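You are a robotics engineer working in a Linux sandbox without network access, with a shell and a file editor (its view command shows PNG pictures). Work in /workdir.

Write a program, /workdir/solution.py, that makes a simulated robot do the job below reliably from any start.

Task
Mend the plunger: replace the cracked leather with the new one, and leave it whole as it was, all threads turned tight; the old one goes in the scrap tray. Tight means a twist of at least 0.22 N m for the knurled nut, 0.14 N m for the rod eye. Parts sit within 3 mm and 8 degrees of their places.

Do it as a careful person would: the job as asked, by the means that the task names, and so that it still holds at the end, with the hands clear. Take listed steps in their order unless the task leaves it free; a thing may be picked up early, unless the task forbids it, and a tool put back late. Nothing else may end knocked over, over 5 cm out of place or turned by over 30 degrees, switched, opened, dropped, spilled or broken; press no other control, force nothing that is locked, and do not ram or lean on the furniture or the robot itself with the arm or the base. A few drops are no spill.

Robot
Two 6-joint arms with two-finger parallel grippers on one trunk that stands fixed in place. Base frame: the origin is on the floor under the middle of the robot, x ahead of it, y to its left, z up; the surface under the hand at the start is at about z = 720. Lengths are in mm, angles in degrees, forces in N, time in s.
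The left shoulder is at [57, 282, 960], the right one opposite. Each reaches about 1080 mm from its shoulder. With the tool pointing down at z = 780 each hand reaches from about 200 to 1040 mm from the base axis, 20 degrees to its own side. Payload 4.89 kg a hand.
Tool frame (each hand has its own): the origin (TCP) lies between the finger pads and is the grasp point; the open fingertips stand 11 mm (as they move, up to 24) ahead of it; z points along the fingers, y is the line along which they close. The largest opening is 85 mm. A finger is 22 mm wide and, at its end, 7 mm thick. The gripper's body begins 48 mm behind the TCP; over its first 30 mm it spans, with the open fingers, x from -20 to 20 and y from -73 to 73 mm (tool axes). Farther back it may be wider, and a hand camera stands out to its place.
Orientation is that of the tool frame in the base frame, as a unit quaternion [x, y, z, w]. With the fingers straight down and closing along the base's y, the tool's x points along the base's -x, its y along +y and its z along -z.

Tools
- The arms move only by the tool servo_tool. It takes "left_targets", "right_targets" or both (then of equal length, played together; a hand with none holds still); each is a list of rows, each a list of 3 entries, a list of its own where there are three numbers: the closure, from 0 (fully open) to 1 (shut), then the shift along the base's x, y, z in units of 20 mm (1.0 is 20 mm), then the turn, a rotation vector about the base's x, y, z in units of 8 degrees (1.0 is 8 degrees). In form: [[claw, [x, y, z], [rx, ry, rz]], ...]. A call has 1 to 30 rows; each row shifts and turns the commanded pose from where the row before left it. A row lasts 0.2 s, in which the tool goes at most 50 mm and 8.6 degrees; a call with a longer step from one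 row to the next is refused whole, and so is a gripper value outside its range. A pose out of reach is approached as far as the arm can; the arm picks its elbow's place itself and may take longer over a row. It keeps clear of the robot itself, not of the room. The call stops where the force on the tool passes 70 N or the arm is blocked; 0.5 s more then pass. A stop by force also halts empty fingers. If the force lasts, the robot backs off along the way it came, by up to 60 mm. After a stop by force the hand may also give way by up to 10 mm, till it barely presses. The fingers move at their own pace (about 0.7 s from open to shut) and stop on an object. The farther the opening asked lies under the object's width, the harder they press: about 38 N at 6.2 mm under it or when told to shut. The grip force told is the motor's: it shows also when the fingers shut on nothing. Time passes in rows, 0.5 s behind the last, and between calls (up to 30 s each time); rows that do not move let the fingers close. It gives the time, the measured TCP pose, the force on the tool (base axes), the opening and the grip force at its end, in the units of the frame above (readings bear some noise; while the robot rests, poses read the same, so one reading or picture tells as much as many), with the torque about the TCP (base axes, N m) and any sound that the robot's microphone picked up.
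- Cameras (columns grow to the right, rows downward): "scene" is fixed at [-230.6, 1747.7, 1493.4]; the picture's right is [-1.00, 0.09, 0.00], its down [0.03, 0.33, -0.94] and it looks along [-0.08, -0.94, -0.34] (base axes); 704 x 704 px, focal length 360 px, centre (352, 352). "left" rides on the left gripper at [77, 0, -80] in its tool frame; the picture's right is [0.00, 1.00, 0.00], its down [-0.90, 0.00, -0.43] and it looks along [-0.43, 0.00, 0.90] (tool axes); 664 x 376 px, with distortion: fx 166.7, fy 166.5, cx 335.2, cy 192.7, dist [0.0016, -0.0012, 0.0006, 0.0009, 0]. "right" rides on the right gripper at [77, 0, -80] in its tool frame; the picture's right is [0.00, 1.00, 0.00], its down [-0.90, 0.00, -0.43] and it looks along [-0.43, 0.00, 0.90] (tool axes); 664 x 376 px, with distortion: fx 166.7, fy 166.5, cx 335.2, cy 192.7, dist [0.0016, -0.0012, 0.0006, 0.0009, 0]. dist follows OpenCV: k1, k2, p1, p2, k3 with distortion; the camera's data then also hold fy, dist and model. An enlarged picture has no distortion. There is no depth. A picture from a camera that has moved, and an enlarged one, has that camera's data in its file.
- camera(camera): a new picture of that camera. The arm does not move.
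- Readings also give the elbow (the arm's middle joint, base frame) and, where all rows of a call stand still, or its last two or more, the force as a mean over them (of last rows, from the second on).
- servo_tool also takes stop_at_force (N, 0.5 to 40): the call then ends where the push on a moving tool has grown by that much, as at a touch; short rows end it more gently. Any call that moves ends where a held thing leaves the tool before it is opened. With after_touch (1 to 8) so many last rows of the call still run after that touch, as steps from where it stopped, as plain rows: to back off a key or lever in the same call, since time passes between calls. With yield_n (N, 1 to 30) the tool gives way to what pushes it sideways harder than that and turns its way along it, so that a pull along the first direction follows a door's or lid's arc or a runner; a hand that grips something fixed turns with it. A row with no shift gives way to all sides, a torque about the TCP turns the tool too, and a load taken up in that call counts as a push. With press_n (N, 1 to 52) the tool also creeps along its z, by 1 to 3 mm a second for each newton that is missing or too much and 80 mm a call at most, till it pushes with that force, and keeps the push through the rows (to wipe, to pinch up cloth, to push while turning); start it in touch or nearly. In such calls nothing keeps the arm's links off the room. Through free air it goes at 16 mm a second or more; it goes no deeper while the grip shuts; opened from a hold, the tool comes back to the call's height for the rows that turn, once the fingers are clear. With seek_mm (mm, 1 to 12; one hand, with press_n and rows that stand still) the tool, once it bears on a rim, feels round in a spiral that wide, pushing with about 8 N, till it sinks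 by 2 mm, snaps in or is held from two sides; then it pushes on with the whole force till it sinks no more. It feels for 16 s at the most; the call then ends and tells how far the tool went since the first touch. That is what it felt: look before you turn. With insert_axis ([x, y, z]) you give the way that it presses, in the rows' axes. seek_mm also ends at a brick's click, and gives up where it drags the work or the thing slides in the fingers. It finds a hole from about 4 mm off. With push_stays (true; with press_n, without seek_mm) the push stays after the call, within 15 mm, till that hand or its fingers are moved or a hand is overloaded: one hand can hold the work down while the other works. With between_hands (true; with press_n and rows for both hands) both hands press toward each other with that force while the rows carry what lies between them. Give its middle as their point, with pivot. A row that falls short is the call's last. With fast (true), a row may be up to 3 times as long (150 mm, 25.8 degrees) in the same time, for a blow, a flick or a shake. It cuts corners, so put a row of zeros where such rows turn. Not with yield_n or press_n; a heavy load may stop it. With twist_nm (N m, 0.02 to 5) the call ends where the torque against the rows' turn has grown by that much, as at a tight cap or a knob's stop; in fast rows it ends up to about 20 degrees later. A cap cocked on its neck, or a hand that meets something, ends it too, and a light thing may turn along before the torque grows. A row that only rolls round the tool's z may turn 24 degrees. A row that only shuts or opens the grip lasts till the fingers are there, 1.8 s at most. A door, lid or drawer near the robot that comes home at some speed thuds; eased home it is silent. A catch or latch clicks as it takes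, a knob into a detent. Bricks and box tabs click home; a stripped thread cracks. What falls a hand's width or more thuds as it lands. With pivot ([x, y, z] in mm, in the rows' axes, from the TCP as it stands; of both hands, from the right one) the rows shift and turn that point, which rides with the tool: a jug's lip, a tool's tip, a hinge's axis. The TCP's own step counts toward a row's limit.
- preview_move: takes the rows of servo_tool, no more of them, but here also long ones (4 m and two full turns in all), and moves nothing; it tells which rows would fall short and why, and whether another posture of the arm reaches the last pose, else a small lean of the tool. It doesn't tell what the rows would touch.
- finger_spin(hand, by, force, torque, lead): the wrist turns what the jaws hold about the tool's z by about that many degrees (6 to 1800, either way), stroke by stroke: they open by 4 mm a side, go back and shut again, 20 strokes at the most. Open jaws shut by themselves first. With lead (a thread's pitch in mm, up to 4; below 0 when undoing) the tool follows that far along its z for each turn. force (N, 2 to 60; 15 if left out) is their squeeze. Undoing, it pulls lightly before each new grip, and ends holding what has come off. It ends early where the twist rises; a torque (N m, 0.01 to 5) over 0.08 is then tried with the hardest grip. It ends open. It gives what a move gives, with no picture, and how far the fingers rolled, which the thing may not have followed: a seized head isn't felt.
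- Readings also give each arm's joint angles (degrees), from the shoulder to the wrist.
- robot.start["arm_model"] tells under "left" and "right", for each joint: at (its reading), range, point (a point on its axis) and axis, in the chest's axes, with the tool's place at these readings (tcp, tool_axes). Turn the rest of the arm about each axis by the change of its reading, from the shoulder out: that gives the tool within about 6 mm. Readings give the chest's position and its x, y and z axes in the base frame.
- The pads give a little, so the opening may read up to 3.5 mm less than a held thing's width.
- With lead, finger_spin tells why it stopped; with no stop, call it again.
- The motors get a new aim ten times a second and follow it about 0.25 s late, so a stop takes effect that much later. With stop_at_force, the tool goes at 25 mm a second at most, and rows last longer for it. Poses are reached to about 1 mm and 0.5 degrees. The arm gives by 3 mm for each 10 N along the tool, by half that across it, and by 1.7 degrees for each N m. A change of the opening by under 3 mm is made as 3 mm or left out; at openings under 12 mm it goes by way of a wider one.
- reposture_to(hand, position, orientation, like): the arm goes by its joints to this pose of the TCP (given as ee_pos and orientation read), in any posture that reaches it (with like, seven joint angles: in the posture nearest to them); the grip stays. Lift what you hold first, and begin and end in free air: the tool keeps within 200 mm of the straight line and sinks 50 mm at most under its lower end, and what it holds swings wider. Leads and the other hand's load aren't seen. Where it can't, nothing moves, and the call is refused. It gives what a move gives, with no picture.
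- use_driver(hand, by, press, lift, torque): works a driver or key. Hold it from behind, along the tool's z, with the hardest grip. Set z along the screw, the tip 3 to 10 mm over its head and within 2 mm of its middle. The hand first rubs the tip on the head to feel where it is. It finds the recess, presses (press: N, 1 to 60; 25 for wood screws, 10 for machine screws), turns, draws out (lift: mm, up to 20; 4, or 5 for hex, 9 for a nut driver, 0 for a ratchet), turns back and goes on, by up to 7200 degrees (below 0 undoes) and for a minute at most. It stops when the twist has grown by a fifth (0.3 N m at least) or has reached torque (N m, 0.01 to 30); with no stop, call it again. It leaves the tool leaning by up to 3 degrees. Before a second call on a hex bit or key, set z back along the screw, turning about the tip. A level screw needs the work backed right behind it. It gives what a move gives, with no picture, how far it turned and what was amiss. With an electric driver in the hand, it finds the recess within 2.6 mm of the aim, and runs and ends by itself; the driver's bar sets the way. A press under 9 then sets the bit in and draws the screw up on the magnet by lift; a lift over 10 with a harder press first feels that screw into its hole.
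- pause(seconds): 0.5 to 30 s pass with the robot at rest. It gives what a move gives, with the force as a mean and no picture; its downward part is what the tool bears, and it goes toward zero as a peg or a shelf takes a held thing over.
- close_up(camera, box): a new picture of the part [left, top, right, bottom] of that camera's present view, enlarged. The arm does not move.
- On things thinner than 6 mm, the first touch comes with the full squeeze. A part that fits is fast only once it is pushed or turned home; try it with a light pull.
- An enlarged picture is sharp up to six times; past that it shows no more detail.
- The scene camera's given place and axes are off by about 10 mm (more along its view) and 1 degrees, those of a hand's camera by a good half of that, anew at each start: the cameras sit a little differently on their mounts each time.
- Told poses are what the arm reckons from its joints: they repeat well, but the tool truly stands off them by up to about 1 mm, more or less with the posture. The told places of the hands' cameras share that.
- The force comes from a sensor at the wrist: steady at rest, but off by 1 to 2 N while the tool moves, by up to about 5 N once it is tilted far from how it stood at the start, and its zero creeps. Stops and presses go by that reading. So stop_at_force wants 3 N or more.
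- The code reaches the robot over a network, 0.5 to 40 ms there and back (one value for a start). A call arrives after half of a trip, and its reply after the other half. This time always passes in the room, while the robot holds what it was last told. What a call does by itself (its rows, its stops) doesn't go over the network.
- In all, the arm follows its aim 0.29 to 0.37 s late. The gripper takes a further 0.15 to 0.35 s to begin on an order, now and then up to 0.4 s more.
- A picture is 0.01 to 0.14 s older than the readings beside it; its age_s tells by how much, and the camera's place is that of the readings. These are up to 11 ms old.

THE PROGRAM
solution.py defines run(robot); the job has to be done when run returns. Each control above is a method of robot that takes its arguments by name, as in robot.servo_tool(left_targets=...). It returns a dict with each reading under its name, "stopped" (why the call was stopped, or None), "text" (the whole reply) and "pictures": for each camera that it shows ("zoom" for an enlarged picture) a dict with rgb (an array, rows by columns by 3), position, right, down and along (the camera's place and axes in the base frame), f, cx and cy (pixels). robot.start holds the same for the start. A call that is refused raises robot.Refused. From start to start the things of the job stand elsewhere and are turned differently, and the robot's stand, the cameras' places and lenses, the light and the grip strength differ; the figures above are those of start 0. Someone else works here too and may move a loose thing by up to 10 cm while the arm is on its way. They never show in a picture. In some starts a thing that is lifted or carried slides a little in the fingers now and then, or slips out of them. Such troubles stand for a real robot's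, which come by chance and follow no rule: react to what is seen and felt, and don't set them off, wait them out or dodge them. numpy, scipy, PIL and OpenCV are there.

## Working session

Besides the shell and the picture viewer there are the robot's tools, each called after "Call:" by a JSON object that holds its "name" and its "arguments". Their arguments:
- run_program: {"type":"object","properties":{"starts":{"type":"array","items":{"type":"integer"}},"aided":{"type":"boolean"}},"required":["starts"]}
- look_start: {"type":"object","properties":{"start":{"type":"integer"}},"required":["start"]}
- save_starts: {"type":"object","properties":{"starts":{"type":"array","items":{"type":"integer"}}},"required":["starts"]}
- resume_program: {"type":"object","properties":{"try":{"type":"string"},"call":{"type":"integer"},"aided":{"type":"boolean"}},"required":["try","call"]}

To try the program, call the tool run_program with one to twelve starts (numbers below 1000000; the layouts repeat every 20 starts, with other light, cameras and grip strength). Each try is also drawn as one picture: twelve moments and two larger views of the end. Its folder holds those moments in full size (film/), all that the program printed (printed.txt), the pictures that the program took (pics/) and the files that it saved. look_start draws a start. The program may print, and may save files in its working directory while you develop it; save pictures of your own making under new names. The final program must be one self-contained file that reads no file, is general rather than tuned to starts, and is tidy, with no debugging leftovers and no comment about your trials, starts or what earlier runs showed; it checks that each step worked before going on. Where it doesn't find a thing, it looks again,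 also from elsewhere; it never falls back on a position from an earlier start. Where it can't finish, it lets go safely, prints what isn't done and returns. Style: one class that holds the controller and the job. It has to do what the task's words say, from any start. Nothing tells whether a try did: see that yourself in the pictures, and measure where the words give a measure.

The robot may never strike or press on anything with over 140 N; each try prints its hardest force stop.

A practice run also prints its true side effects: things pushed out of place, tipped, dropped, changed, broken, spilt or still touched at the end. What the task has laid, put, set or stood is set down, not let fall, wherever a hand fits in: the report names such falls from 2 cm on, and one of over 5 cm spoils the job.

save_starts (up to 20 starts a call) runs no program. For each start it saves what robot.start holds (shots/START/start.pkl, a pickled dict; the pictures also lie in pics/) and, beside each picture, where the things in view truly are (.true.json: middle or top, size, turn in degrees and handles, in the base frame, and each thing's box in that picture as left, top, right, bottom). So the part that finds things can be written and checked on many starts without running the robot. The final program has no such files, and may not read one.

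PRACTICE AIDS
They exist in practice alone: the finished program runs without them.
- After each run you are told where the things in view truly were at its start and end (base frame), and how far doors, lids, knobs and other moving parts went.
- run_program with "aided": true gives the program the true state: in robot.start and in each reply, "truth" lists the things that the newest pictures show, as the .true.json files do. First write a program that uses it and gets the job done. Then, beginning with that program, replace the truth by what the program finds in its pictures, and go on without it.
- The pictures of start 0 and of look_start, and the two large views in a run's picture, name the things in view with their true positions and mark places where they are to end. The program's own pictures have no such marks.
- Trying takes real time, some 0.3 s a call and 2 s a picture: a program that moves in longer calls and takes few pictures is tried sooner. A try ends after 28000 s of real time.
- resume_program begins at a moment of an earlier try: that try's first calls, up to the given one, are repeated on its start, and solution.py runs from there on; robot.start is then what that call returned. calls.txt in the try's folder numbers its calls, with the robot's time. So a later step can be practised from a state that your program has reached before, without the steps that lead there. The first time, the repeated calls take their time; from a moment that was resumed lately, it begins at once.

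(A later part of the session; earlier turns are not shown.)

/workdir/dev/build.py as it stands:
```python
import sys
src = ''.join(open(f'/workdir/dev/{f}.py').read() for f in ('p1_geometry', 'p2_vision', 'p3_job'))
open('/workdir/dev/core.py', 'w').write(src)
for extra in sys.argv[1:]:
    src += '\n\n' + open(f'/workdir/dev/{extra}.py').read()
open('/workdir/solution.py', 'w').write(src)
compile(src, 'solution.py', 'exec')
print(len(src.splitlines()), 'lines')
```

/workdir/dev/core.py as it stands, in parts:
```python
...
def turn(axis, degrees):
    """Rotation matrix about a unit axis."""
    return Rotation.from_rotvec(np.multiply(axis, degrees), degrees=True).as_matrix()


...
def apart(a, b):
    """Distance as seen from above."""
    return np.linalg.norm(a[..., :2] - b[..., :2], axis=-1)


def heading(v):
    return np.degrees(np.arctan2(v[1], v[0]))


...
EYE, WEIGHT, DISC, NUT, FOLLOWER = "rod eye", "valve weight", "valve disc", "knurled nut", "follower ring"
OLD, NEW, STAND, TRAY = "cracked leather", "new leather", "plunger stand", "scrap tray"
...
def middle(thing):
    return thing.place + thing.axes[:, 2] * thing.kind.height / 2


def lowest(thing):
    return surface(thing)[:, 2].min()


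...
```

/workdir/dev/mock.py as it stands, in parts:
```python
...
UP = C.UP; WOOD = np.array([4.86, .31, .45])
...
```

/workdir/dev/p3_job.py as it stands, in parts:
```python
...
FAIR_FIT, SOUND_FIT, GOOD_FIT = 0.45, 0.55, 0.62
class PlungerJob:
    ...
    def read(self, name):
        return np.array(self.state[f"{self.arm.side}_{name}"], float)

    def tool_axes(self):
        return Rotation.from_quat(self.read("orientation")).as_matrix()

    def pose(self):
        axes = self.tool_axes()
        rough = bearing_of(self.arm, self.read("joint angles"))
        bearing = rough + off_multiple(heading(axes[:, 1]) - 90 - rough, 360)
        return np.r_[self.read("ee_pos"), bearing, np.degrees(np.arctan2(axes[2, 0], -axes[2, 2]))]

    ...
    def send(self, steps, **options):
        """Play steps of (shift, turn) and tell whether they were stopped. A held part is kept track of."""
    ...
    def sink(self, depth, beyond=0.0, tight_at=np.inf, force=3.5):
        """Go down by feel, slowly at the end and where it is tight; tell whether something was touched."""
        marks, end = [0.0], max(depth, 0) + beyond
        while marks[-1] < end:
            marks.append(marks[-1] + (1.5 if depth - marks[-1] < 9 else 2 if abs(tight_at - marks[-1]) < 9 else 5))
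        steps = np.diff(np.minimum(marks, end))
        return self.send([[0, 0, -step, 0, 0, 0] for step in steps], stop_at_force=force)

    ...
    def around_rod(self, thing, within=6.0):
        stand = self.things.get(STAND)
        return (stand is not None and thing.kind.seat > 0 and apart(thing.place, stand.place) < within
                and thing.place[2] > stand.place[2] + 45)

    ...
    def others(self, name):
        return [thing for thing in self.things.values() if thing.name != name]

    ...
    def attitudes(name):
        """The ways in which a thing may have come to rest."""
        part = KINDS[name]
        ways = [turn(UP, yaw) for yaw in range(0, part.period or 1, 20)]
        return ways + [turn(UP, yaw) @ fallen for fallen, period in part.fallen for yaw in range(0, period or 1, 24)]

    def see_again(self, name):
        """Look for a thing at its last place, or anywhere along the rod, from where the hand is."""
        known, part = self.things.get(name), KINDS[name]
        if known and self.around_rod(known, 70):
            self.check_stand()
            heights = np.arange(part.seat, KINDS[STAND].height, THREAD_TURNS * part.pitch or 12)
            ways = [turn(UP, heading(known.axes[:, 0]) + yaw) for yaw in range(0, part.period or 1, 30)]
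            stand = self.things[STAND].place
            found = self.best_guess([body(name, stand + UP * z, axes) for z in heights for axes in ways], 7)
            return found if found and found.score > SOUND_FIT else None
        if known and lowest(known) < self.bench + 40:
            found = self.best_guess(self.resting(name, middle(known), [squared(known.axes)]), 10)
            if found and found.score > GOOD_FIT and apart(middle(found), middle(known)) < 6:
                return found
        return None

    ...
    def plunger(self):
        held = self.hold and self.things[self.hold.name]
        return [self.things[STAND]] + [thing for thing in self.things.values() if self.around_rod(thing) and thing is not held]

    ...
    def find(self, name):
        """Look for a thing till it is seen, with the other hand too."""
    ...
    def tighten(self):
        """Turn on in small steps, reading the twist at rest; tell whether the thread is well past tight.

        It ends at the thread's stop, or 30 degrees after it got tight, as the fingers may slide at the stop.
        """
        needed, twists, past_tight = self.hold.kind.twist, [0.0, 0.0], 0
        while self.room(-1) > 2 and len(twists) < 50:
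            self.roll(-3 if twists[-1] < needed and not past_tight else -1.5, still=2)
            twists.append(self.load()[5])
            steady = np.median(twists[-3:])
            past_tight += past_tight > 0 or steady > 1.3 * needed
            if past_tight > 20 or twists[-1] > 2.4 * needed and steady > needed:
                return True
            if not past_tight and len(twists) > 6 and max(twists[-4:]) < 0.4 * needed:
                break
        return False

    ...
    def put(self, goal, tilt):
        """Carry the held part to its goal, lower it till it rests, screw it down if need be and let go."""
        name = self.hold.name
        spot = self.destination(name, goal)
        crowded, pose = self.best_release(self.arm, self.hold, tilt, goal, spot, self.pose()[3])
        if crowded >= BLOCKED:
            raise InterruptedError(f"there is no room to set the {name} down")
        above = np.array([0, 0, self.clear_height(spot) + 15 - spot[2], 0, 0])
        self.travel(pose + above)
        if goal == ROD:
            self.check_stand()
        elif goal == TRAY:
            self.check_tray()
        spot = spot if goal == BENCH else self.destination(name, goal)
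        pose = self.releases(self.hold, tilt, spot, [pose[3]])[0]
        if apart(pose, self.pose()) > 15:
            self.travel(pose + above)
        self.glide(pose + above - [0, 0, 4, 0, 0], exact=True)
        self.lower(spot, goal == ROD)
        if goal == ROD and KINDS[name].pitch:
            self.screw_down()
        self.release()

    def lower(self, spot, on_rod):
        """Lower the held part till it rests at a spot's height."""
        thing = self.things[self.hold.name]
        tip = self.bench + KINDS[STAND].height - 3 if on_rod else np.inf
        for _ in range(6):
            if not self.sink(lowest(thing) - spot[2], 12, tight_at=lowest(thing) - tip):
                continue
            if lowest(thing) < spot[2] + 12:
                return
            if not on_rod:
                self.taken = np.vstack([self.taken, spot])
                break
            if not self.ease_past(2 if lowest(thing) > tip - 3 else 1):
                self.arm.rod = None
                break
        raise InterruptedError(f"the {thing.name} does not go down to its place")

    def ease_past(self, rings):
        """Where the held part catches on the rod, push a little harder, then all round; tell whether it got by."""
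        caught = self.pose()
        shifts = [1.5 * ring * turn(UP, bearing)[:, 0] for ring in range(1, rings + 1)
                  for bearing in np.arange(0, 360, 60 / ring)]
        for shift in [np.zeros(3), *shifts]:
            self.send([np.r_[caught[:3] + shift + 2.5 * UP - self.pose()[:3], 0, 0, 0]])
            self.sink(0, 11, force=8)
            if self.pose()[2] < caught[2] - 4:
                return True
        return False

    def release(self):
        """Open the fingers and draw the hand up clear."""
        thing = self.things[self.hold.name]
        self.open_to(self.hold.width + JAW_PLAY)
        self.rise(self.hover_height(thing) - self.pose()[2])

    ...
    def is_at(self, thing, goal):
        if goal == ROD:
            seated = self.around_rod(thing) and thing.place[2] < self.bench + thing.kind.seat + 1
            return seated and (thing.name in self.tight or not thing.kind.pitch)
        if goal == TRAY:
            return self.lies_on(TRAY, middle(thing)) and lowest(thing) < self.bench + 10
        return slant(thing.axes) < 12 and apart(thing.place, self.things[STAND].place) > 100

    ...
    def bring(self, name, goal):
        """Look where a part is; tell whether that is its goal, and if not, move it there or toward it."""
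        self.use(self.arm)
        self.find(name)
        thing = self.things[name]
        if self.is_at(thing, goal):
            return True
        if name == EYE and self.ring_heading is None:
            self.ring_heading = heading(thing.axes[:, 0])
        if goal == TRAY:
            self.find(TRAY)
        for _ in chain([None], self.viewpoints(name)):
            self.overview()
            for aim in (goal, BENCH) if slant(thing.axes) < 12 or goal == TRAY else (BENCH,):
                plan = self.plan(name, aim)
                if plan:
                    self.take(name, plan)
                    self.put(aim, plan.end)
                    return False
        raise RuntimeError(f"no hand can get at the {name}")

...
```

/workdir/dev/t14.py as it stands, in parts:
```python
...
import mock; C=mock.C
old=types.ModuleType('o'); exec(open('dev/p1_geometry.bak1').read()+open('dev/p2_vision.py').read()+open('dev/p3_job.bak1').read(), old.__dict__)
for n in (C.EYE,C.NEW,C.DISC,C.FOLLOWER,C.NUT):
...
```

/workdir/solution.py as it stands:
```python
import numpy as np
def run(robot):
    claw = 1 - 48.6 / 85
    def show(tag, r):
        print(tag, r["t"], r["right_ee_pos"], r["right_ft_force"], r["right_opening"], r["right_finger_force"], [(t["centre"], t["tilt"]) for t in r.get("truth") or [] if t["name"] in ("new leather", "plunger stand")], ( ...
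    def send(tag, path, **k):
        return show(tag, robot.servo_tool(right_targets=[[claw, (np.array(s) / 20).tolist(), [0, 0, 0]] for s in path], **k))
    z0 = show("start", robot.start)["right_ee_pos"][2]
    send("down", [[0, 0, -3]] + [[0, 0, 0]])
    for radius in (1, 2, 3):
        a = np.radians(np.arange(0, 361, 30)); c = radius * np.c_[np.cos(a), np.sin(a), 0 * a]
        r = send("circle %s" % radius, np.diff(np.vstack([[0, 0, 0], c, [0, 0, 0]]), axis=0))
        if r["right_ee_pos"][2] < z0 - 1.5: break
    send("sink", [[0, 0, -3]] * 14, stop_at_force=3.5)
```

```bash
cd /workdir && cp dev/p3_job.py dev/p3_job.py.bak3 && python3 - <<'EOF'
import re
p='dev/p3_job.py'; s=open(p).read()
def rep(a,b):
    global s
    assert s.count(a)==1,(s.count(a),a)
    s=s.replace(a,b)
rep("range(0, part.period or 1, 20)]","range(0, part.period or 1, 10)]")
rep("if found and found.score > GOOD_FIT and apart(middle(found), middle(known)) < 6:","if found and found.score > SOUND_FIT and apart(middle(found), middle(known)) < 6:")
rep('''        self.find(name)
        thing = self.things[name]
        if self.is_at(thing, goal):
            return True
        if name == EYE and self.ring_heading is None:
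            self.ring_heading = heading(thing.axes[:, 0])
        if goal == TRAY:
            self.find(TRAY)
''','''        if goal == TRAY:
            self.find(TRAY)
        self.find(name)
        thing = self.things[name]
        if self.is_at(thing, goal):
            return True
        if name == EYE and self.ring_heading is None:
            self.ring_heading = heading(thing.axes[:, 0])
''')
rep("        for _ in range(6):\n            if not self.sink(lowest","        for _ in range(8):\n            if not self.sink(lowest")
rep("if not self.ease_past(2 if lowest(thing) > tip - 3 else 1):","if not self.ease_past(4 if lowest(thing) > tip - 3 else 3):")
a=s.index("    def ease_past"); b=s.index("    def release(self)")
s=s[:a]+'''    def ease_past(self, widest):
        """Where the held part catches on the rod, bear on it and stir in growing circles; tell whether it got by."""
        caught = self.pose()
        self.send([[0, 0, -3, 0, 0, 0], np.zeros(6)])
        for radius in range(1, widest + 1):
            circle = [radius * turn(UP, bearing)[:, 0] for bearing in range(0, 361, 30)]
            shifts = np.diff([np.zeros(3), *circle, np.zeros(3)], axis=0)
            if self.send(np.c_[shifts, 0 * shifts], stop_at_force=12):
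                self.send([[*(caught - self.pose())[:2], 0, 0, 0, 0]])
                return True
            if self.pose()[2] < caught[2] - 1.5:
                return True
        return False

'''+s[b:]
open(p,'w').write(s)
EOF
python3 dev/build.py; sed -n 1,200p dev/mock.py
```

```text
1350 lines
"""Crude offline stand-in for the robot: only for finding logic errors."""
import pickle, json, sys, re, types, numpy as np, cv2
from scipy.spatial.transform import Rotation as Rot
src = open('/workdir/dev/core.py').read()
src = src.replace("return SimpleNamespace(edges=edges, contains=contains,", "return SimpleNamespace(mesh=('l', outline, axes, origin), edges=edges, contains=contains,")
src = src.replace("return SimpleNamespace(edges=lambda eye:", "return SimpleNamespace(mesh=('b', outline, half, 0), edges=lambda eye:")
src = src.replace("    wrist = tcp +", "    postures.joints = arm.at + change\n    wrist = tcp +")
C = types.ModuleType('core'); exec(compile(src, 'core.py', 'exec'), C.__dict__)
UP = C.UP; WOOD = np.array([4.86, .31, .45])
def rgb_of(t):
    m, a, b = t; g = m + (b - a) / 3
    return np.exp([g + a, g, g - b]) - 12
def quads(piece):
    k, o, a, org = piece.mesh; Q = []
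    for p, q in zip(o, np.roll(o, -1, 0)):
        n = int(np.linalg.norm(q - p) / 6) + 1
        for u, v in zip(np.linspace(p, q, n + 1), np.linspace(p, q, n + 1)[1:]):
            if k == 'l':
                t = np.linspace(0, 2 * np.pi, 33); ring = lambda w: np.c_[w[0] * np.cos(t), w[0] * np.sin(t), np.full(33, w[1])] @ a.T + org
                A, B = ring(u), ring(v); Q += list(np.stack([A[:-1], A[1:], B[1:], B[:-1]], 1))
            elif q is not o[0] and not np.allclose(q, o[0]):
                c = np.array([[1, 1], [-1, 1], [-1, -1], [1, -1], [1, 1]]); ring = lambda w: np.c_[c * (a - w[0]), np.full(5, w[1])]
                A, B = ring(u), ring(v); Q += list(np.stack([A[:-1], A[1:], B[1:], B[:-1]], 1))
    if k == 'b': Q.append(np.c_[np.array([[1, 1], [-1, 1], [-1, -1], [1, -1]]) * (a - o[-1, 0]), np.full(4, o[-1, 1])])
    return np.array(Q)
MESH = {n: [quads(p) for p in k.pieces] for n, k in C.KINDS.items()}
class Refused(Exception): pass
class Fake:
    Refused = Refused
    def __init__(s, start, seed=0, slip=0., move=0.):
        s.rng = np.random.default_rng(seed); s.slip, s.mv = slip, move
        d = pickle.load(open(f'/workdir/shots/{start}/start.pkl', 'rb')); T = {}
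        for c in ('left', 'right', 'scene'):
            for t in json.load(open(f'/workdir/shots/{start}/pics/000_{c}.true.json'))['things']: T[t['name']] = t
        S = np.r_[T['cracked leather']['centre'][:2], 720.]; yaw = T['cracked leather']['yaw']; s.S = S
        s.th = {C.STAND: C.body(C.STAND, S, C.turn(UP, yaw + 90))}
        for n in (C.OLD, *C.ABOVE_LEATHER): s.th[n] = C.body(n, S + UP * C.KINDS[n].seat, C.turn(UP, yaw + 90))
        s.th[C.NEW] = C.body(C.NEW, np.r_[T['new leather']['centre'][:2], 730.]); s.board = s.th[C.NEW].place.copy()
        s.th[C.TRAY] = C.body(C.TRAY, np.r_[T['scrap tin']['top'][:2], 720.], C.turn(UP, T['scrap tin']['yaw']))
        sg = -np.sign(yaw); s.leaf = S + sg * np.array([250, -310, 0]); s.sg = sg
        s.thread = {C.EYE: 0., C.NUT: 0.}
        s.arms = {h: C.make_arm(h, d) for h in ('left', 'right')}
        s.p = {h: np.array(d[h + '_ee_pos']) for h in s.arms}; s.R = {h: Rot.from_quat(d[h + '_orientation']).as_matrix() for h in s.arms}
        s.az = {h: 0. for h in s.arms}; s.op = {h: 85. for h in s.arms}; s.held = {h: None for h in s.arms}
        s.F = {h: np.zeros(6) for h in s.arms}; s.t = 0; s.calls = 0; s.pics = 0; s.wind = 0; s.events = []
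        s.mount = {h: np.r_[s.rng.normal(0, 3.5, 3), s.rng.normal(0, .008, 3)] for h in s.arms}
        s.start = dict(d, **s.reply()); s.start['pictures'] = {h: s.camera(h)['pictures'][h] for h in s.arms}
    def pose(s, h): R = s.R[h]; return np.r_[s.p[h], s.az[h], np.degrees(np.arctan2(R[2, 0], -R[2, 2]))]
    def reply(s, stopped=None):
        r = dict(stopped=stopped, text='', t=round(s.t, 1))
        for h in s.arms:
            spare, _ = C.postures(s.arms[h], s.pose(h)[None]); q = C.postures.joints[0]
            if spare[0] < -0.5: s.note('OUT OF REACH', h, s.pose(h).round(), q.round())
            r.update({h + '_ee_pos': s.p[h].round(1).tolist(), h + '_orientation': Rot.from_matrix(s.R[h]).as_quat().round(4).tolist(), h + '_opening': s.op[h],
                      h + '_ft_force': s.F[h][:3].tolist(), h + '_moment': s.F[h][3:].tolist(), h + '_joint angles': np.insert(q, 2, 0).tolist(), h + '_finger_force': 20 * bool(s.held[h])})
        return r
    def note(s, *a): s.events.append(a); print('   [mock %.0f]' % s.t, *a)
    def floor(s, t):
        if C.apart(t.place, s.S) < 4 and C.slant(t.axes) < 8 and t.place[2] > 760:
            if t.name in s.thread: return t.place[2]
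            return 720 + t.kind.seat + 6 * t.kind.pitch
        m = C.middle(t)
        if C.apart(m, s.S) < 22: return 874
        on = lambda n: np.all(np.abs((m - s.th[n].place) @ s.th[n].axes)[:2] < C.KINDS[n].skin.max(0)[:2])
        return 720 + max(24 * on(C.STAND), 4 * on(C.TRAY), 10 * (C.apart(m, s.board) < 55))
    def drop(s, t, slip):
        fall = C.lowest(t) - s.floor(t)
        if fall > 3 and not slip: s.note('FALL', t.name, round(fall, 1))
        if C.apart(t.place, s.S) < 4 and C.lowest(t) > 760 and C.slant(t.axes) < 8: t.place[2] -= fall; return
        axes, spot = t.axes, C.middle(t)
        if t.name == C.EYE and C.slant(axes) > 60:
            flat = abs(axes[2, 0]) > .7; axes = C.turn(UP, C.heading(axes[:, 2]) + 90 * (not flat)) @ t.kind.fallen[1 - flat][0]
        if fall > 60:
            axes = C.turn(UP, s.rng.uniform(0, 360)) @ [np.eye(3), *[f for f, _ in t.kind.fallen] * 2][s.rng.integers(1 + 2 * len(t.kind.fallen))]
            for k in range(100):
                spot = C.middle(t) + s.rng.normal(0, 20 + k, 3); e = np.abs(spot - s.S)[:2] - [55, 65]
                if (e.max() > t.kind.size or (e.max() < -8 and C.apart(spot, s.S) > 20 + t.kind.size)) and all(o is t or o.name == C.STAND or o.place[2] > 760 or C.apart(spot, C.middle(o)) > o.kind.size + t.kind.size for o in s.th.values()): break
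        n = C.laid(t.name, axes, np.r_[spot[:2], 720]); t.place, t.axes = n.place, n.axes; t.place[2] += s.floor(t) - 720
        if slip: s.note('SLIP', t.name, 'to', C.middle(t).round(), 'slant', round(C.slant(t.axes)))
    def servo_tool(s, left_targets=None, right_targets=None, stop_at_force=None, twist_nm=None, pivot=None, **kw):
        h = 'left' if left_targets else 'right'; rows = left_targets or right_targets; s.calls += 1; s.t += .5
        assert 1 <= len(rows) <= 30; json.dumps([rows, pivot]); m0 = s.F[h][5]
        for claw, d, w in rows:
            d, w = np.array(d) * 20, np.array(w) * 8; s.t += max(.2, np.linalg.norm(d) / 25 if stop_at_force else 0)
            pure = np.linalg.norm(np.cross(w, s.R[h][:, 2])) < .4 and np.linalg.norm(d) < 1
            if np.linalg.norm(d) > 50 or np.linalg.norm(w) > (24 if pure else 8.6): raise Refused('row too long %s %s' % (d, w))
            want = 85 * (1 - claw); H = s.held[h]
            if abs(want - s.op[h]) > 3 and not (H and want < s.op[h]) and not np.any(d) and not np.any(w): s.t += .9
            if H and want > s.op[h]:
                s.held[h] = None; s.F[h][:] = 0; s.wind = 0; t = H[0]; H = None
                if t.name not in s.thread: s.drop(t, False)
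            if not H:
                if want < s.op[h] - 1:
                    for t in s.th.values():
                        L = (C.surface(t) - s.p[h]) @ s.R[h]; tip = C.fingertip(12 if t.name == C.EYE else min(np.ptp(t.kind.skin[:, 0]), 60))
                        L = L[(np.abs(L[:, 0]) < 11) & (L[:, 2] < tip - 1) & (L[:, 2] > tip - 38) & (np.abs(L[:, 1]) < s.op[h] / 2)]
                        if t.kind.seat and len(L) > 8 and np.ptp(L[:, 1]) > want:
                            if t.name == C.EYE and C.slant(t.axes) < 10:
                                a = C.off_multiple(C.heading(s.R[h][:, 1]) - C.heading(t.axes[:, 0]), 180); t.axes = C.turn(UP, a) @ t.axes
                                if t.name in s.thread: s.thread[t.name] += a
                                want = 12.
                            else: want = round(float(np.ptp(L[:, 1])), 1)
                            if t.name not in s.thread: t.place = t.place - s.R[h][:, 1] * ((C.middle(t) - s.p[h]) @ s.R[h][:, 1])
                            H = s.held[h] = [t, (t.place - s.p[h]) @ s.R[h], s.R[h].T @ t.axes]; break
                s.op[h] = want
            Q = C.turn(w, 1); old = s.p[h].copy()
            if pivot is not None: pv = np.array(pivot); d = d + pv - Q @ pv; pivot = Q @ pv
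            s.p[h] = s.p[h] + d; s.R[h] = Q @ s.R[h]; s.az[h] += C.off_multiple(C.heading(s.R[h][:, 1]) - 90 - s.az[h], 360)
            if H:
                t = H[0]; goal = s.p[h] + s.R[h] @ H[1]; k = t.kind
                if t.name not in s.thread and k.pitch and C.apart(goal, s.S) < 3.5 and goal[2] < 720 + k.seat + 6 * k.pitch + .01 and goal[2] > 790 and w[2] < -1: s.thread[t.name] = 2160.
                if t.name in s.thread:
                    a = s.thread[t.name] + w[2] - s.wind; s.wind = max(-a, 0); s.thread[t.name] = a = max(a, 0)
                    t.place = s.S + UP * (k.seat + a / 360 * k.pitch); t.axes = s.R[h] @ H[2]
                    s.F[h][2] = 2.3 * (t.place[2] - goal[2]); s.F[h][5] = (max(1 - a / 20, 0) * k.twist / .6 + .2 * s.wind + .02) if w[2] <= 0 else 0
                    if a > 2160: del s.thread[t.name]
                    if twist_nm and w[2] < 0 and s.F[h][5] - m0 > twist_nm: return s.reply('torque grew')
                    continue
                t.place, t.axes = goal, s.R[h] @ H[2]; pen = s.floor(t) - C.lowest(t); s.F[h][2] = 2.3 * max(pen, 0) - .8
                if pen > 0:
                    if stop_at_force and d[2] < 0: s.p[h][2] += pen; t.place[2] += pen; s.F[h][2] = 0; return s.reply('force')
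                    if pen > 4: s.note('RAM', t.name, pen, t.place.round())
                    t.place[2] += pen
                elif pen < -15 and s.rng.random() < s.slip * np.linalg.norm(d) / 300:
                    s.held[h] = None; s.op[h] = 0; s.drop(t, True); return s.reply('the held thing left the tool')
            elif s.mv and s.rng.random() < s.mv * np.linalg.norm(d) / 1000:
                loose = [t for t in s.th.values() if t.name != C.STAND and t.place[2] < 740 and t.name != C.OLD and (t.name != C.TRAY or s.th[C.OLD].place[2] > 760)]
                if loose:
                    t = min(loose, key=lambda t: C.apart(t.place, s.p[h]))
                    for _ in range(30):
                        q = t.place + np.r_[s.rng.uniform(-70, 70, 2), 0]
                        if np.linalg.norm(q - s.p[h]) > 100 and q[0] > 400 and all(o is t or o.place[2] > 760 or C.apart(q, o.place) > min(o.kind.size, 90) + t.kind.size + 10 for o in s.th.values()) and not np.all(np.abs(q - s.leaf)[:2] < np.array([100, 210]) + t.kind.size):
                            t.place = q
                            if t.name != C.TRAY: t.place[2] += s.floor(t) - C.lowest(t)
                            s.note('MOVED', t.name, q.round()); break
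            for t in s.th.values():
                if H and t is H[0] or np.linalg.norm(C.middle(t) - s.p[h]) > 260: continue
                L = (C.surface(t) - s.p[h]) @ s.R[h]; L[:, 1] = np.abs(L[:, 1])
                g = [C.box_gaps(L, lo, hi) for lo, hi, _ in C.hand_boxes(s.op[h], s.op[h])]
                if min(g) < -.3:
                    if stop_at_force and d[2] < 0: s.p[h] = old; s.note('touch', t.name, int(np.argmin(g))); return s.reply('force')
                    s.note('HIT', t.name, np.round(g, 1), s.pose(h).round())
        return s.reply()
    def render(s, h, f, cx, cy):
        a = s.arms[h]; E0, A0 = s.p[h] + s.R[h] @ a.camera_place, s.R[h] @ a.camera_axes
        E, A = E0 + A0 @ s.mount[h][:3], A0 @ Rot.from_rotvec(s.mount[h][3:]).as_matrix(); s.pics += 1
        im = np.zeros((376 * 2, 664 * 2, 3), np.uint8); im[:] = (130, 60, 45)
        def draw(Q, col, sort=True):
            N = C.unit(np.cross(Q[:, 2] - Q[:, 0], Q[:, 3] - Q[:, 1])); P = (Q - E) @ A; sh = .8 + .3 * (N @ [.3, .3, .9])
            ok = (P[..., 2].min(1) > 5) & ((((Q[:, 0] - E) * N).sum(1) < 0) | (not sort))
            U = ((P[..., :2] / np.maximum(P[..., 2:], 1) * f + [cx, cy] + .5) * 2 - .5) * 16; ok &= np.abs(U).max((1, 2)) < 3e6
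            col = np.broadcast_to(col, (len(Q), 3))
            for i in (np.argsort(-np.linalg.norm(P.mean(1), axis=1)) if sort else range(len(Q))):
                if ok[i]: cv2.fillConvexPoly(im, U[i].astype(np.int32), np.clip(col[i] * (sh[i] if sort else 1), 0, 255).tolist(), 8, 4)
        def flat(x0, x1, y0, y1, z, n=1):
            X, Y = np.linspace(x0, x1, n + 1), np.linspace(y0, y1, n + 1)
            return np.array([[[X[i], Y[j], z], [X[i + 1], Y[j], z], [X[i + 1], Y[j + 1], z], [X[i], Y[j + 1], z]] for i in range(n) for j in range(n)])
        draw(flat(330, 1060, s.S[1] - 580, s.S[1] + 580, 720, 20), rgb_of(WOOD), False)
        draw(flat(s.board[0] - 50, s.board[0] + 50, s.board[1] - 50, s.board[1] + 50, 730), rgb_of(WOOD + [.12, 0, 0]), False)
        L = flat(s.leaf[0] - 96, s.leaf[0] + 96, s.leaf[1] - 210, s.leaf[1] + 210, 721, 8); draw(L, (225, 215, 200), False)
        L[..., 2] = 853 + s.sg * (L[..., 0] - s.leaf[0]) * 265 / 193; draw(L, (235, 225, 205), False)
        Qs, cs = [], []
        for t in s.th.values():
            for i, Q in enumerate(MESH[t.name]):
                col = rgb_of(WOOD + (C.KINDS[C.FOLLOWER].colour if t.name == C.STAND and i == 2 else t.kind.colour)); Q = Q @ t.axes.T + t.place
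                if t.kind.pieces[i].mesh[0] == 'b': draw(Q[-1:], col * 1.07, False); draw(Q[:-1], col)
                else: Qs.append(Q); cs.append(np.tile(col, (len(Q), 1)))
        draw(np.concatenate(Qs), np.concatenate(cs))
        for lo, hi, _ in C.hand_boxes(s.op[h], s.op[h])[:3]:
            for sd in (-1, 1):
                P = (C.box_corners(lo, hi) * [1, sd, 1] @ s.R[h].T + s.p[h] - E) @ A
                cv2.fillConvexPoly(im, cv2.convexHull(((P[:, :2] / P[:, 2:] * f + [cx, cy]) * 2).astype(np.int32)), (25, 25, 28))
        im = np.clip(cv2.resize(im, (664, 376), interpolation=cv2.INTER_AREA) + s.rng.normal(0, 1, (376, 664, 3)), 0, 255).astype(np.uint8)
        return dict(rgb=im, position=E0, right=A0[:, 0], down=A0[:, 1], along=A0[:, 2], f=f, cx=cx, cy=cy)
    def camera(s, camera):
        K = s.arms[camera].lens; return dict(pictures={camera: s.render(camera, K[0, 0], K[0, 2], K[1, 2])})
    def close_up(s, camera, box):
        K = s.arms[camera].lens; l, t, r, b = box; assert r > l and b > t; k = min(6, 664 / (r - l), 376 / (b - t))
        return dict(pictures=dict(zoom=s.render(camera, K[0, 0] * k, 332 + (K[0, 2] - (l + r) / 2) * k, 188 + (K[1, 2] - (t + b) / 2) * k)))
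    def verdict(s):
        ok = all(C.apart(s.th[n].place, s.S) < 3 and abs(s.th[n].place[2] - 720 - C.KINDS[n].seat) < 2 and C.slant(s.th[n].axes) < 8 for n in (C.NEW, *C.ABOVE_LEATHER))
        ok &= all(s.thread.get(n, 99) < 3 for n in (C.EYE, C.NUT)) and C.apart(C.middle(s.th[C.OLD]), s.th[C.TRAY].place) < 40
        return 'ok' if ok else 'FAILED', 't', round(s.t), 'calls', s.calls, 'pics', s.pics, 'ring', round(C.heading(s.th[C.EYE].axes[:, 0]))
if __name__ == '__main__':
    import time, os
    a = sys.argv[1:]; slip = float(os.environ.get('SLIP', 0)); mv = float(os.environ.get('MOVE', 0))
    class J(C.PlungerJob):
        def plan(s, name, goal):
            p = super().plan(name, goal)
            if os.environ.get('V'): print('%5.0f plan' % s.robot.t, name, goal, p and (p.arm.side, round(p.cost, 2), round(p.bearing), p.tilt, round(p.end)))
            return p
        def match(s, views, guess, reach):
            r = super().match(views, guess, reach)
            if os.environ.get('V') == '2': print('      match', guess.name, round(r, 2), (guess.place - s.robot.th[guess.name].place).round(1), round(C.slant(guess.axes)))
            return r
    for n in a:
        t0 = time.time(); r = Fake(int(n) % 20, int(n), slip, mv); j = J(r); j.mend(); print('START', n, *r.verdict(), 'real', round(time.time() - t0), flush=True)
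```

```bash
cd /workdir && (python3 dev/mock.py 0 3 5 > /tmp/m1.txt 2>&1 & SLIP=0.1 MOVE=0.1 python3 dev/mock.py 21 34 19 > /tmp/m2.txt 2>&1; wait; cat /tmp/m1.txt /tmp/m2.txt); awk 'length>120{print FILENAME":"FNR": "length}' solution.py
```

```text
The plunger is mended, and the old leather lies in the scrap tray.
START 0 ok t 655 calls 324 pics 97 ring -2 real 48
The plunger is mended, and the old leather lies in the scrap tray.
START 3 ok t 658 calls 324 pics 89 ring 178 real 35
The plunger is mended, and the old leather lies in the scrap tray.
START 5 ok t 654 calls 323 pics 92 ring -2 real 43
   [mock 540] SLIP valve weight to [ 535. -193.  729.] slant 0
Trying again: the valve weight slipped out of the fingers.
The plunger is mended, and the old leather lies in the scrap tray.
START 21 ok t 674 calls 335 pics 95 ring -2 real 41
   [mock 362] MOVED valve weight [590. -76. 720.]
Trying again: the rod eye slipped out of the fingers.
The plunger is mended, and the old leather lies in the scrap tray.
START 34 ok t 708 calls 347 pics 109 ring -2 real 46
   [mock 162] SLIP valve disc to [510. -20. 726.] slant 0
Trying again: the valve disc slipped out of the fingers.
   [mock 293] SLIP follower ring to [623.  67. 735.] slant 0
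Trying again: the follower ring slipped out of the fingers.
The plunger is mended, and the old leather lies in the scrap tray.
START 19 ok t 659 calls 328 pics 107 ring -2 real 58
solution.py:293: 121
solution.py:296: 124
solution.py:567: 123
solution.py:749: 122
solution.py:889: 127
```

```bash
cd /workdir && for n in 293 296 567 749 889; do sed -n "$((n-2)),$((n+2))p" solution.py; echo ----; done; python3 -m pyflakes solution.py 2>&1 | head
```

```text
def make_view(picture, mount):
    """A picture without distortion; mount is the camera's shift and turn from where it is told to be."""
    lens = np.array([[picture["f"], 0, picture["cx"]], [0, picture.get("fy", picture["f"]), picture["cy"]], [0, 0, 1.0]])
    rgb = picture["rgb"].astype(np.float32)
    if picture.get("dist") is not None:
----
    rgb = picture["rgb"].astype(np.float32)
    if picture.get("dist") is not None:
        maps = cv2.initUndistortRectifyMap(lens, np.array(picture["dist"], float), None, lens, rgb.shape[1::-1], cv2.CV_32F)
        rgb = cv2.remap(rgb, *maps, cv2.INTER_LINEAR, borderMode=cv2.BORDER_REPLICATE)
    log = cv2.GaussianBlur(np.log(rgb + 12), (0, 0), 0.8)
----
            if self.hold:
                hold, thing = self.hold, self.things[self.hold.name]
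                thing.place, thing.axes = self.read("ee_pos") + self.tool_axes() @ hold.place, self.tool_axes() @ hold.axes
                if not self.gripping(hold.width):
                    self.hold = None
----
        """An enlarged picture of some bodies, or None if they are not in view."""
        arm, axes = self.arm, self.tool_axes()
        camera = SimpleNamespace(told_eye=self.read("ee_pos") + axes @ arm.camera_place, told_axes=axes @ arm.camera_axes,
                                 lens=arm.lens, mount=arm.mount)
        pixels = project(camera, np.vstack([surface(thing) for thing in group]))
----
    def plunger(self):
        held = self.hold and self.things[self.hold.name]
        return [self.things[STAND]] + [thing for thing in self.things.values() if self.around_rod(thing) and thing is not held]

    def viewpoints(self, name):
----
python3.13: No module named pyflakes
```

```bash
cd /workdir && python3 - <<'EOF'
def edit(p, pairs):
    s=open(p).read()
    for a,b in pairs:
        assert s.count(a)==1,(s.count(a),a)
        s=s.replace(a,b)
    open(p,'w').write(s)
edit('dev/p2_vision.py',[
('''    lens = np.array([[picture["f"], 0, picture["cx"]], [0, picture.get("fy", picture["f"]), picture["cy"]], [0, 0, 1.0]])
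''','''    lens = np.diag([picture["f"], picture.get("fy", picture["f"]), 1.0])
    lens[:2, 2] = picture["cx"], picture["cy"]
'''),
('''        maps = cv2.initUndistortRectifyMap(lens, np.array(picture["dist"], float), None, lens, rgb.shape[1::-1], cv2.CV_32F)
''','''        distortion = np.array(picture["dist"], float)
        maps = cv2.initUndistortRectifyMap(lens, distortion, None, lens, rgb.shape[1::-1], cv2.CV_32F)
''')])
edit('dev/p3_job.py',[
('''                hold, thing = self.hold, self.things[self.hold.name]
                thing.place, thing.axes = self.read("ee_pos") + self.tool_axes() @ hold.place, self.tool_axes() @ hold.axes
''','''                hold, thing, axes = self.hold, self.things[self.hold.name], self.tool_axes()
                thing.place, thing.axes = self.read("ee_pos") + axes @ hold.place, axes @ hold.axes
'''),
('''        camera = SimpleNamespace(told_eye=self.read("ee_pos") + axes @ arm.camera_place, told_axes=axes @ arm.camera_axes,
                                 lens=arm.lens, mount=arm.mount)
''','''        camera = SimpleNamespace(told_eye=self.read("ee_pos") + axes @ arm.camera_place,
                                 told_axes=axes @ arm.camera_axes, lens=arm.lens, mount=arm.mount)
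'''),
('''    def plunger(self):
        held = self.hold and self.things[self.hold.name]
        return [self.things[STAND]] + [thing for thing in self.things.values() if self.around_rod(thing) and thing is not held]
''','''    def plunger(self):
        """The stand and the parts that rest on it."""
        loose = self.others(self.hold and self.hold.name)
        return [self.things[STAND], *filter(self.around_rod, loose)]
''')])
EOF
python3 dev/build.py; awk 'length>120{print FILENAME":"FNR": "length}' solution.py
python3 - <<'EOF'
import ast,re,collections
src=open('/workdir/solution.py').read(); t=ast.parse(src)
words=collections.Counter(re.findall(r'[A-Za-z_]\w*',src))
names=set()
for n in ast.walk(t):
    if isinstance(n,(ast.FunctionDef,ast.ClassDef)): names.add(n.name)
    if isinstance(n,ast.Name) and isinstance(n.ctx,ast.Store): names.add(n.id)
    if isinstance(n,ast.Attribute) and isinstance(n.ctx,ast.Store): names.add(n.attr)
    if isinstance(n,ast.alias): names.add(n.asname or n.name)
    if isinstance(n,ast.arg): names.add(n.arg)
print([n for n in names if words[n]<2])
# unused locals / args per function
for f in ast.walk(t):
    if isinstance(f,ast.FunctionDef):
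        st={n.id for n in ast.walk(f) if isinstance(n,ast.Name) and isinstance(n.ctx,ast.Store)}|{a.arg for a in f.args.args}
        ld={n.id for n in ast.walk(f) if isinstance(n,ast.Name) and isinstance(n.ctx,ast.Load)}
        u=st-ld-{'_','self'}
        if u: print(f.name,u)
EOF
python3 dev/mock.py 1
```

```text
1353 lines
['__init__']
The plunger is mended, and the old leather lies in the scrap tray.
START 1 ok t 652 calls 323 pics 89 ring -2 real 33
```

```bash
cd /workdir && python3 - <<'EOF'
p='dev/p3_job.py'; s=open(p).read()
a='''            if past_tight > 20 or twists[-1] > 2.4 * needed and steady > needed:
                return True
'''
b='''            if past_tight > 20 or twists[-1] > 2.4 * needed and steady > needed:
                print(f"The {self.hold.name} has taken a twist of {max(twists):.2f} N m.")
                return True
'''
assert s.count(a)==1
open(p,'w').write(s.replace(a,b))
EOF
python3 dev/build.py hooks; head -c 1500 runs/020_start159/calls.txt
```

```text
1438 lines
1 1.8 s servo_tool
2 1.8 s camera
3 2.0 s close_up
4 4.6 s servo_tool
5 4.6 s camera
6 4.7 s close_up
7 8.2 s servo_tool
8 8.2 s camera
9 8.2 s close_up
10 14.6 s servo_tool
11 14.6 s camera
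12 14.7 s close_up
13 18.4 s servo_tool
14 18.4 s camera
15 18.5 s close_up
16 22.5 s servo_tool
17 22.5 s camera
18 22.6 s close_up
19 23.1 s close_up
20 23.4 s close_up
21 23.9 s close_up
22 24.4 s camera
23 24.5 s close_up
24 28.3 s servo_tool
25 28.4 s camera
26 28.4 s close_up
27 34.2 s servo_tool
28 34.2 s close_up
29 34.4 s close_up
30 34.9 s camera
31 38.1 s servo_tool
32 38.1 s close_up
33 39.1 s servo_tool
34 42.1 s servo_tool
35 43.6 s servo_tool
36 46.7 s servo_tool
37 48.1 s servo_tool
38 51.8 s servo_tool
39 52.7 s servo_tool
40 54.1 s servo_tool
41 57.8 s servo_tool
42 59.1 s servo_tool
43 62.8 s servo_tool
44 63.6 s servo_tool
45 65.8 s servo_tool
46 69.5 s servo_tool
47 70.7 s servo_tool
48 74.4 s servo_tool
49 75.3 s servo_tool
50 77.4 s servo_tool
51 81.0 s servo_tool
52 82.3 s servo_tool
53 86.0 s servo_tool
54 86.9 s servo_tool
55 89.0 s servo_tool
56 92.7 s servo_tool
57 94.1 s servo_tool
58 97.8 s servo_tool
59 98.7 s servo_tool
60 100.2 s servo_tool
61 103.8 s servo_tool
62 105.3 s servo_tool
63 106.2 s servo_tool
64 107.4 s servo_tool
65 111.1 s servo_tool
66 112.0 s servo_tool
67 113.4 s servo_tool
68 117.1 s servo_tool
69 118.6 s servo_tool
70 119.6 s servo_tool
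71 120.7 s servo_tool
72 122.6 s servo_tool
73 124.2 s servo_tool
74 125.1 s servo_tool
75 129.2 s se
```

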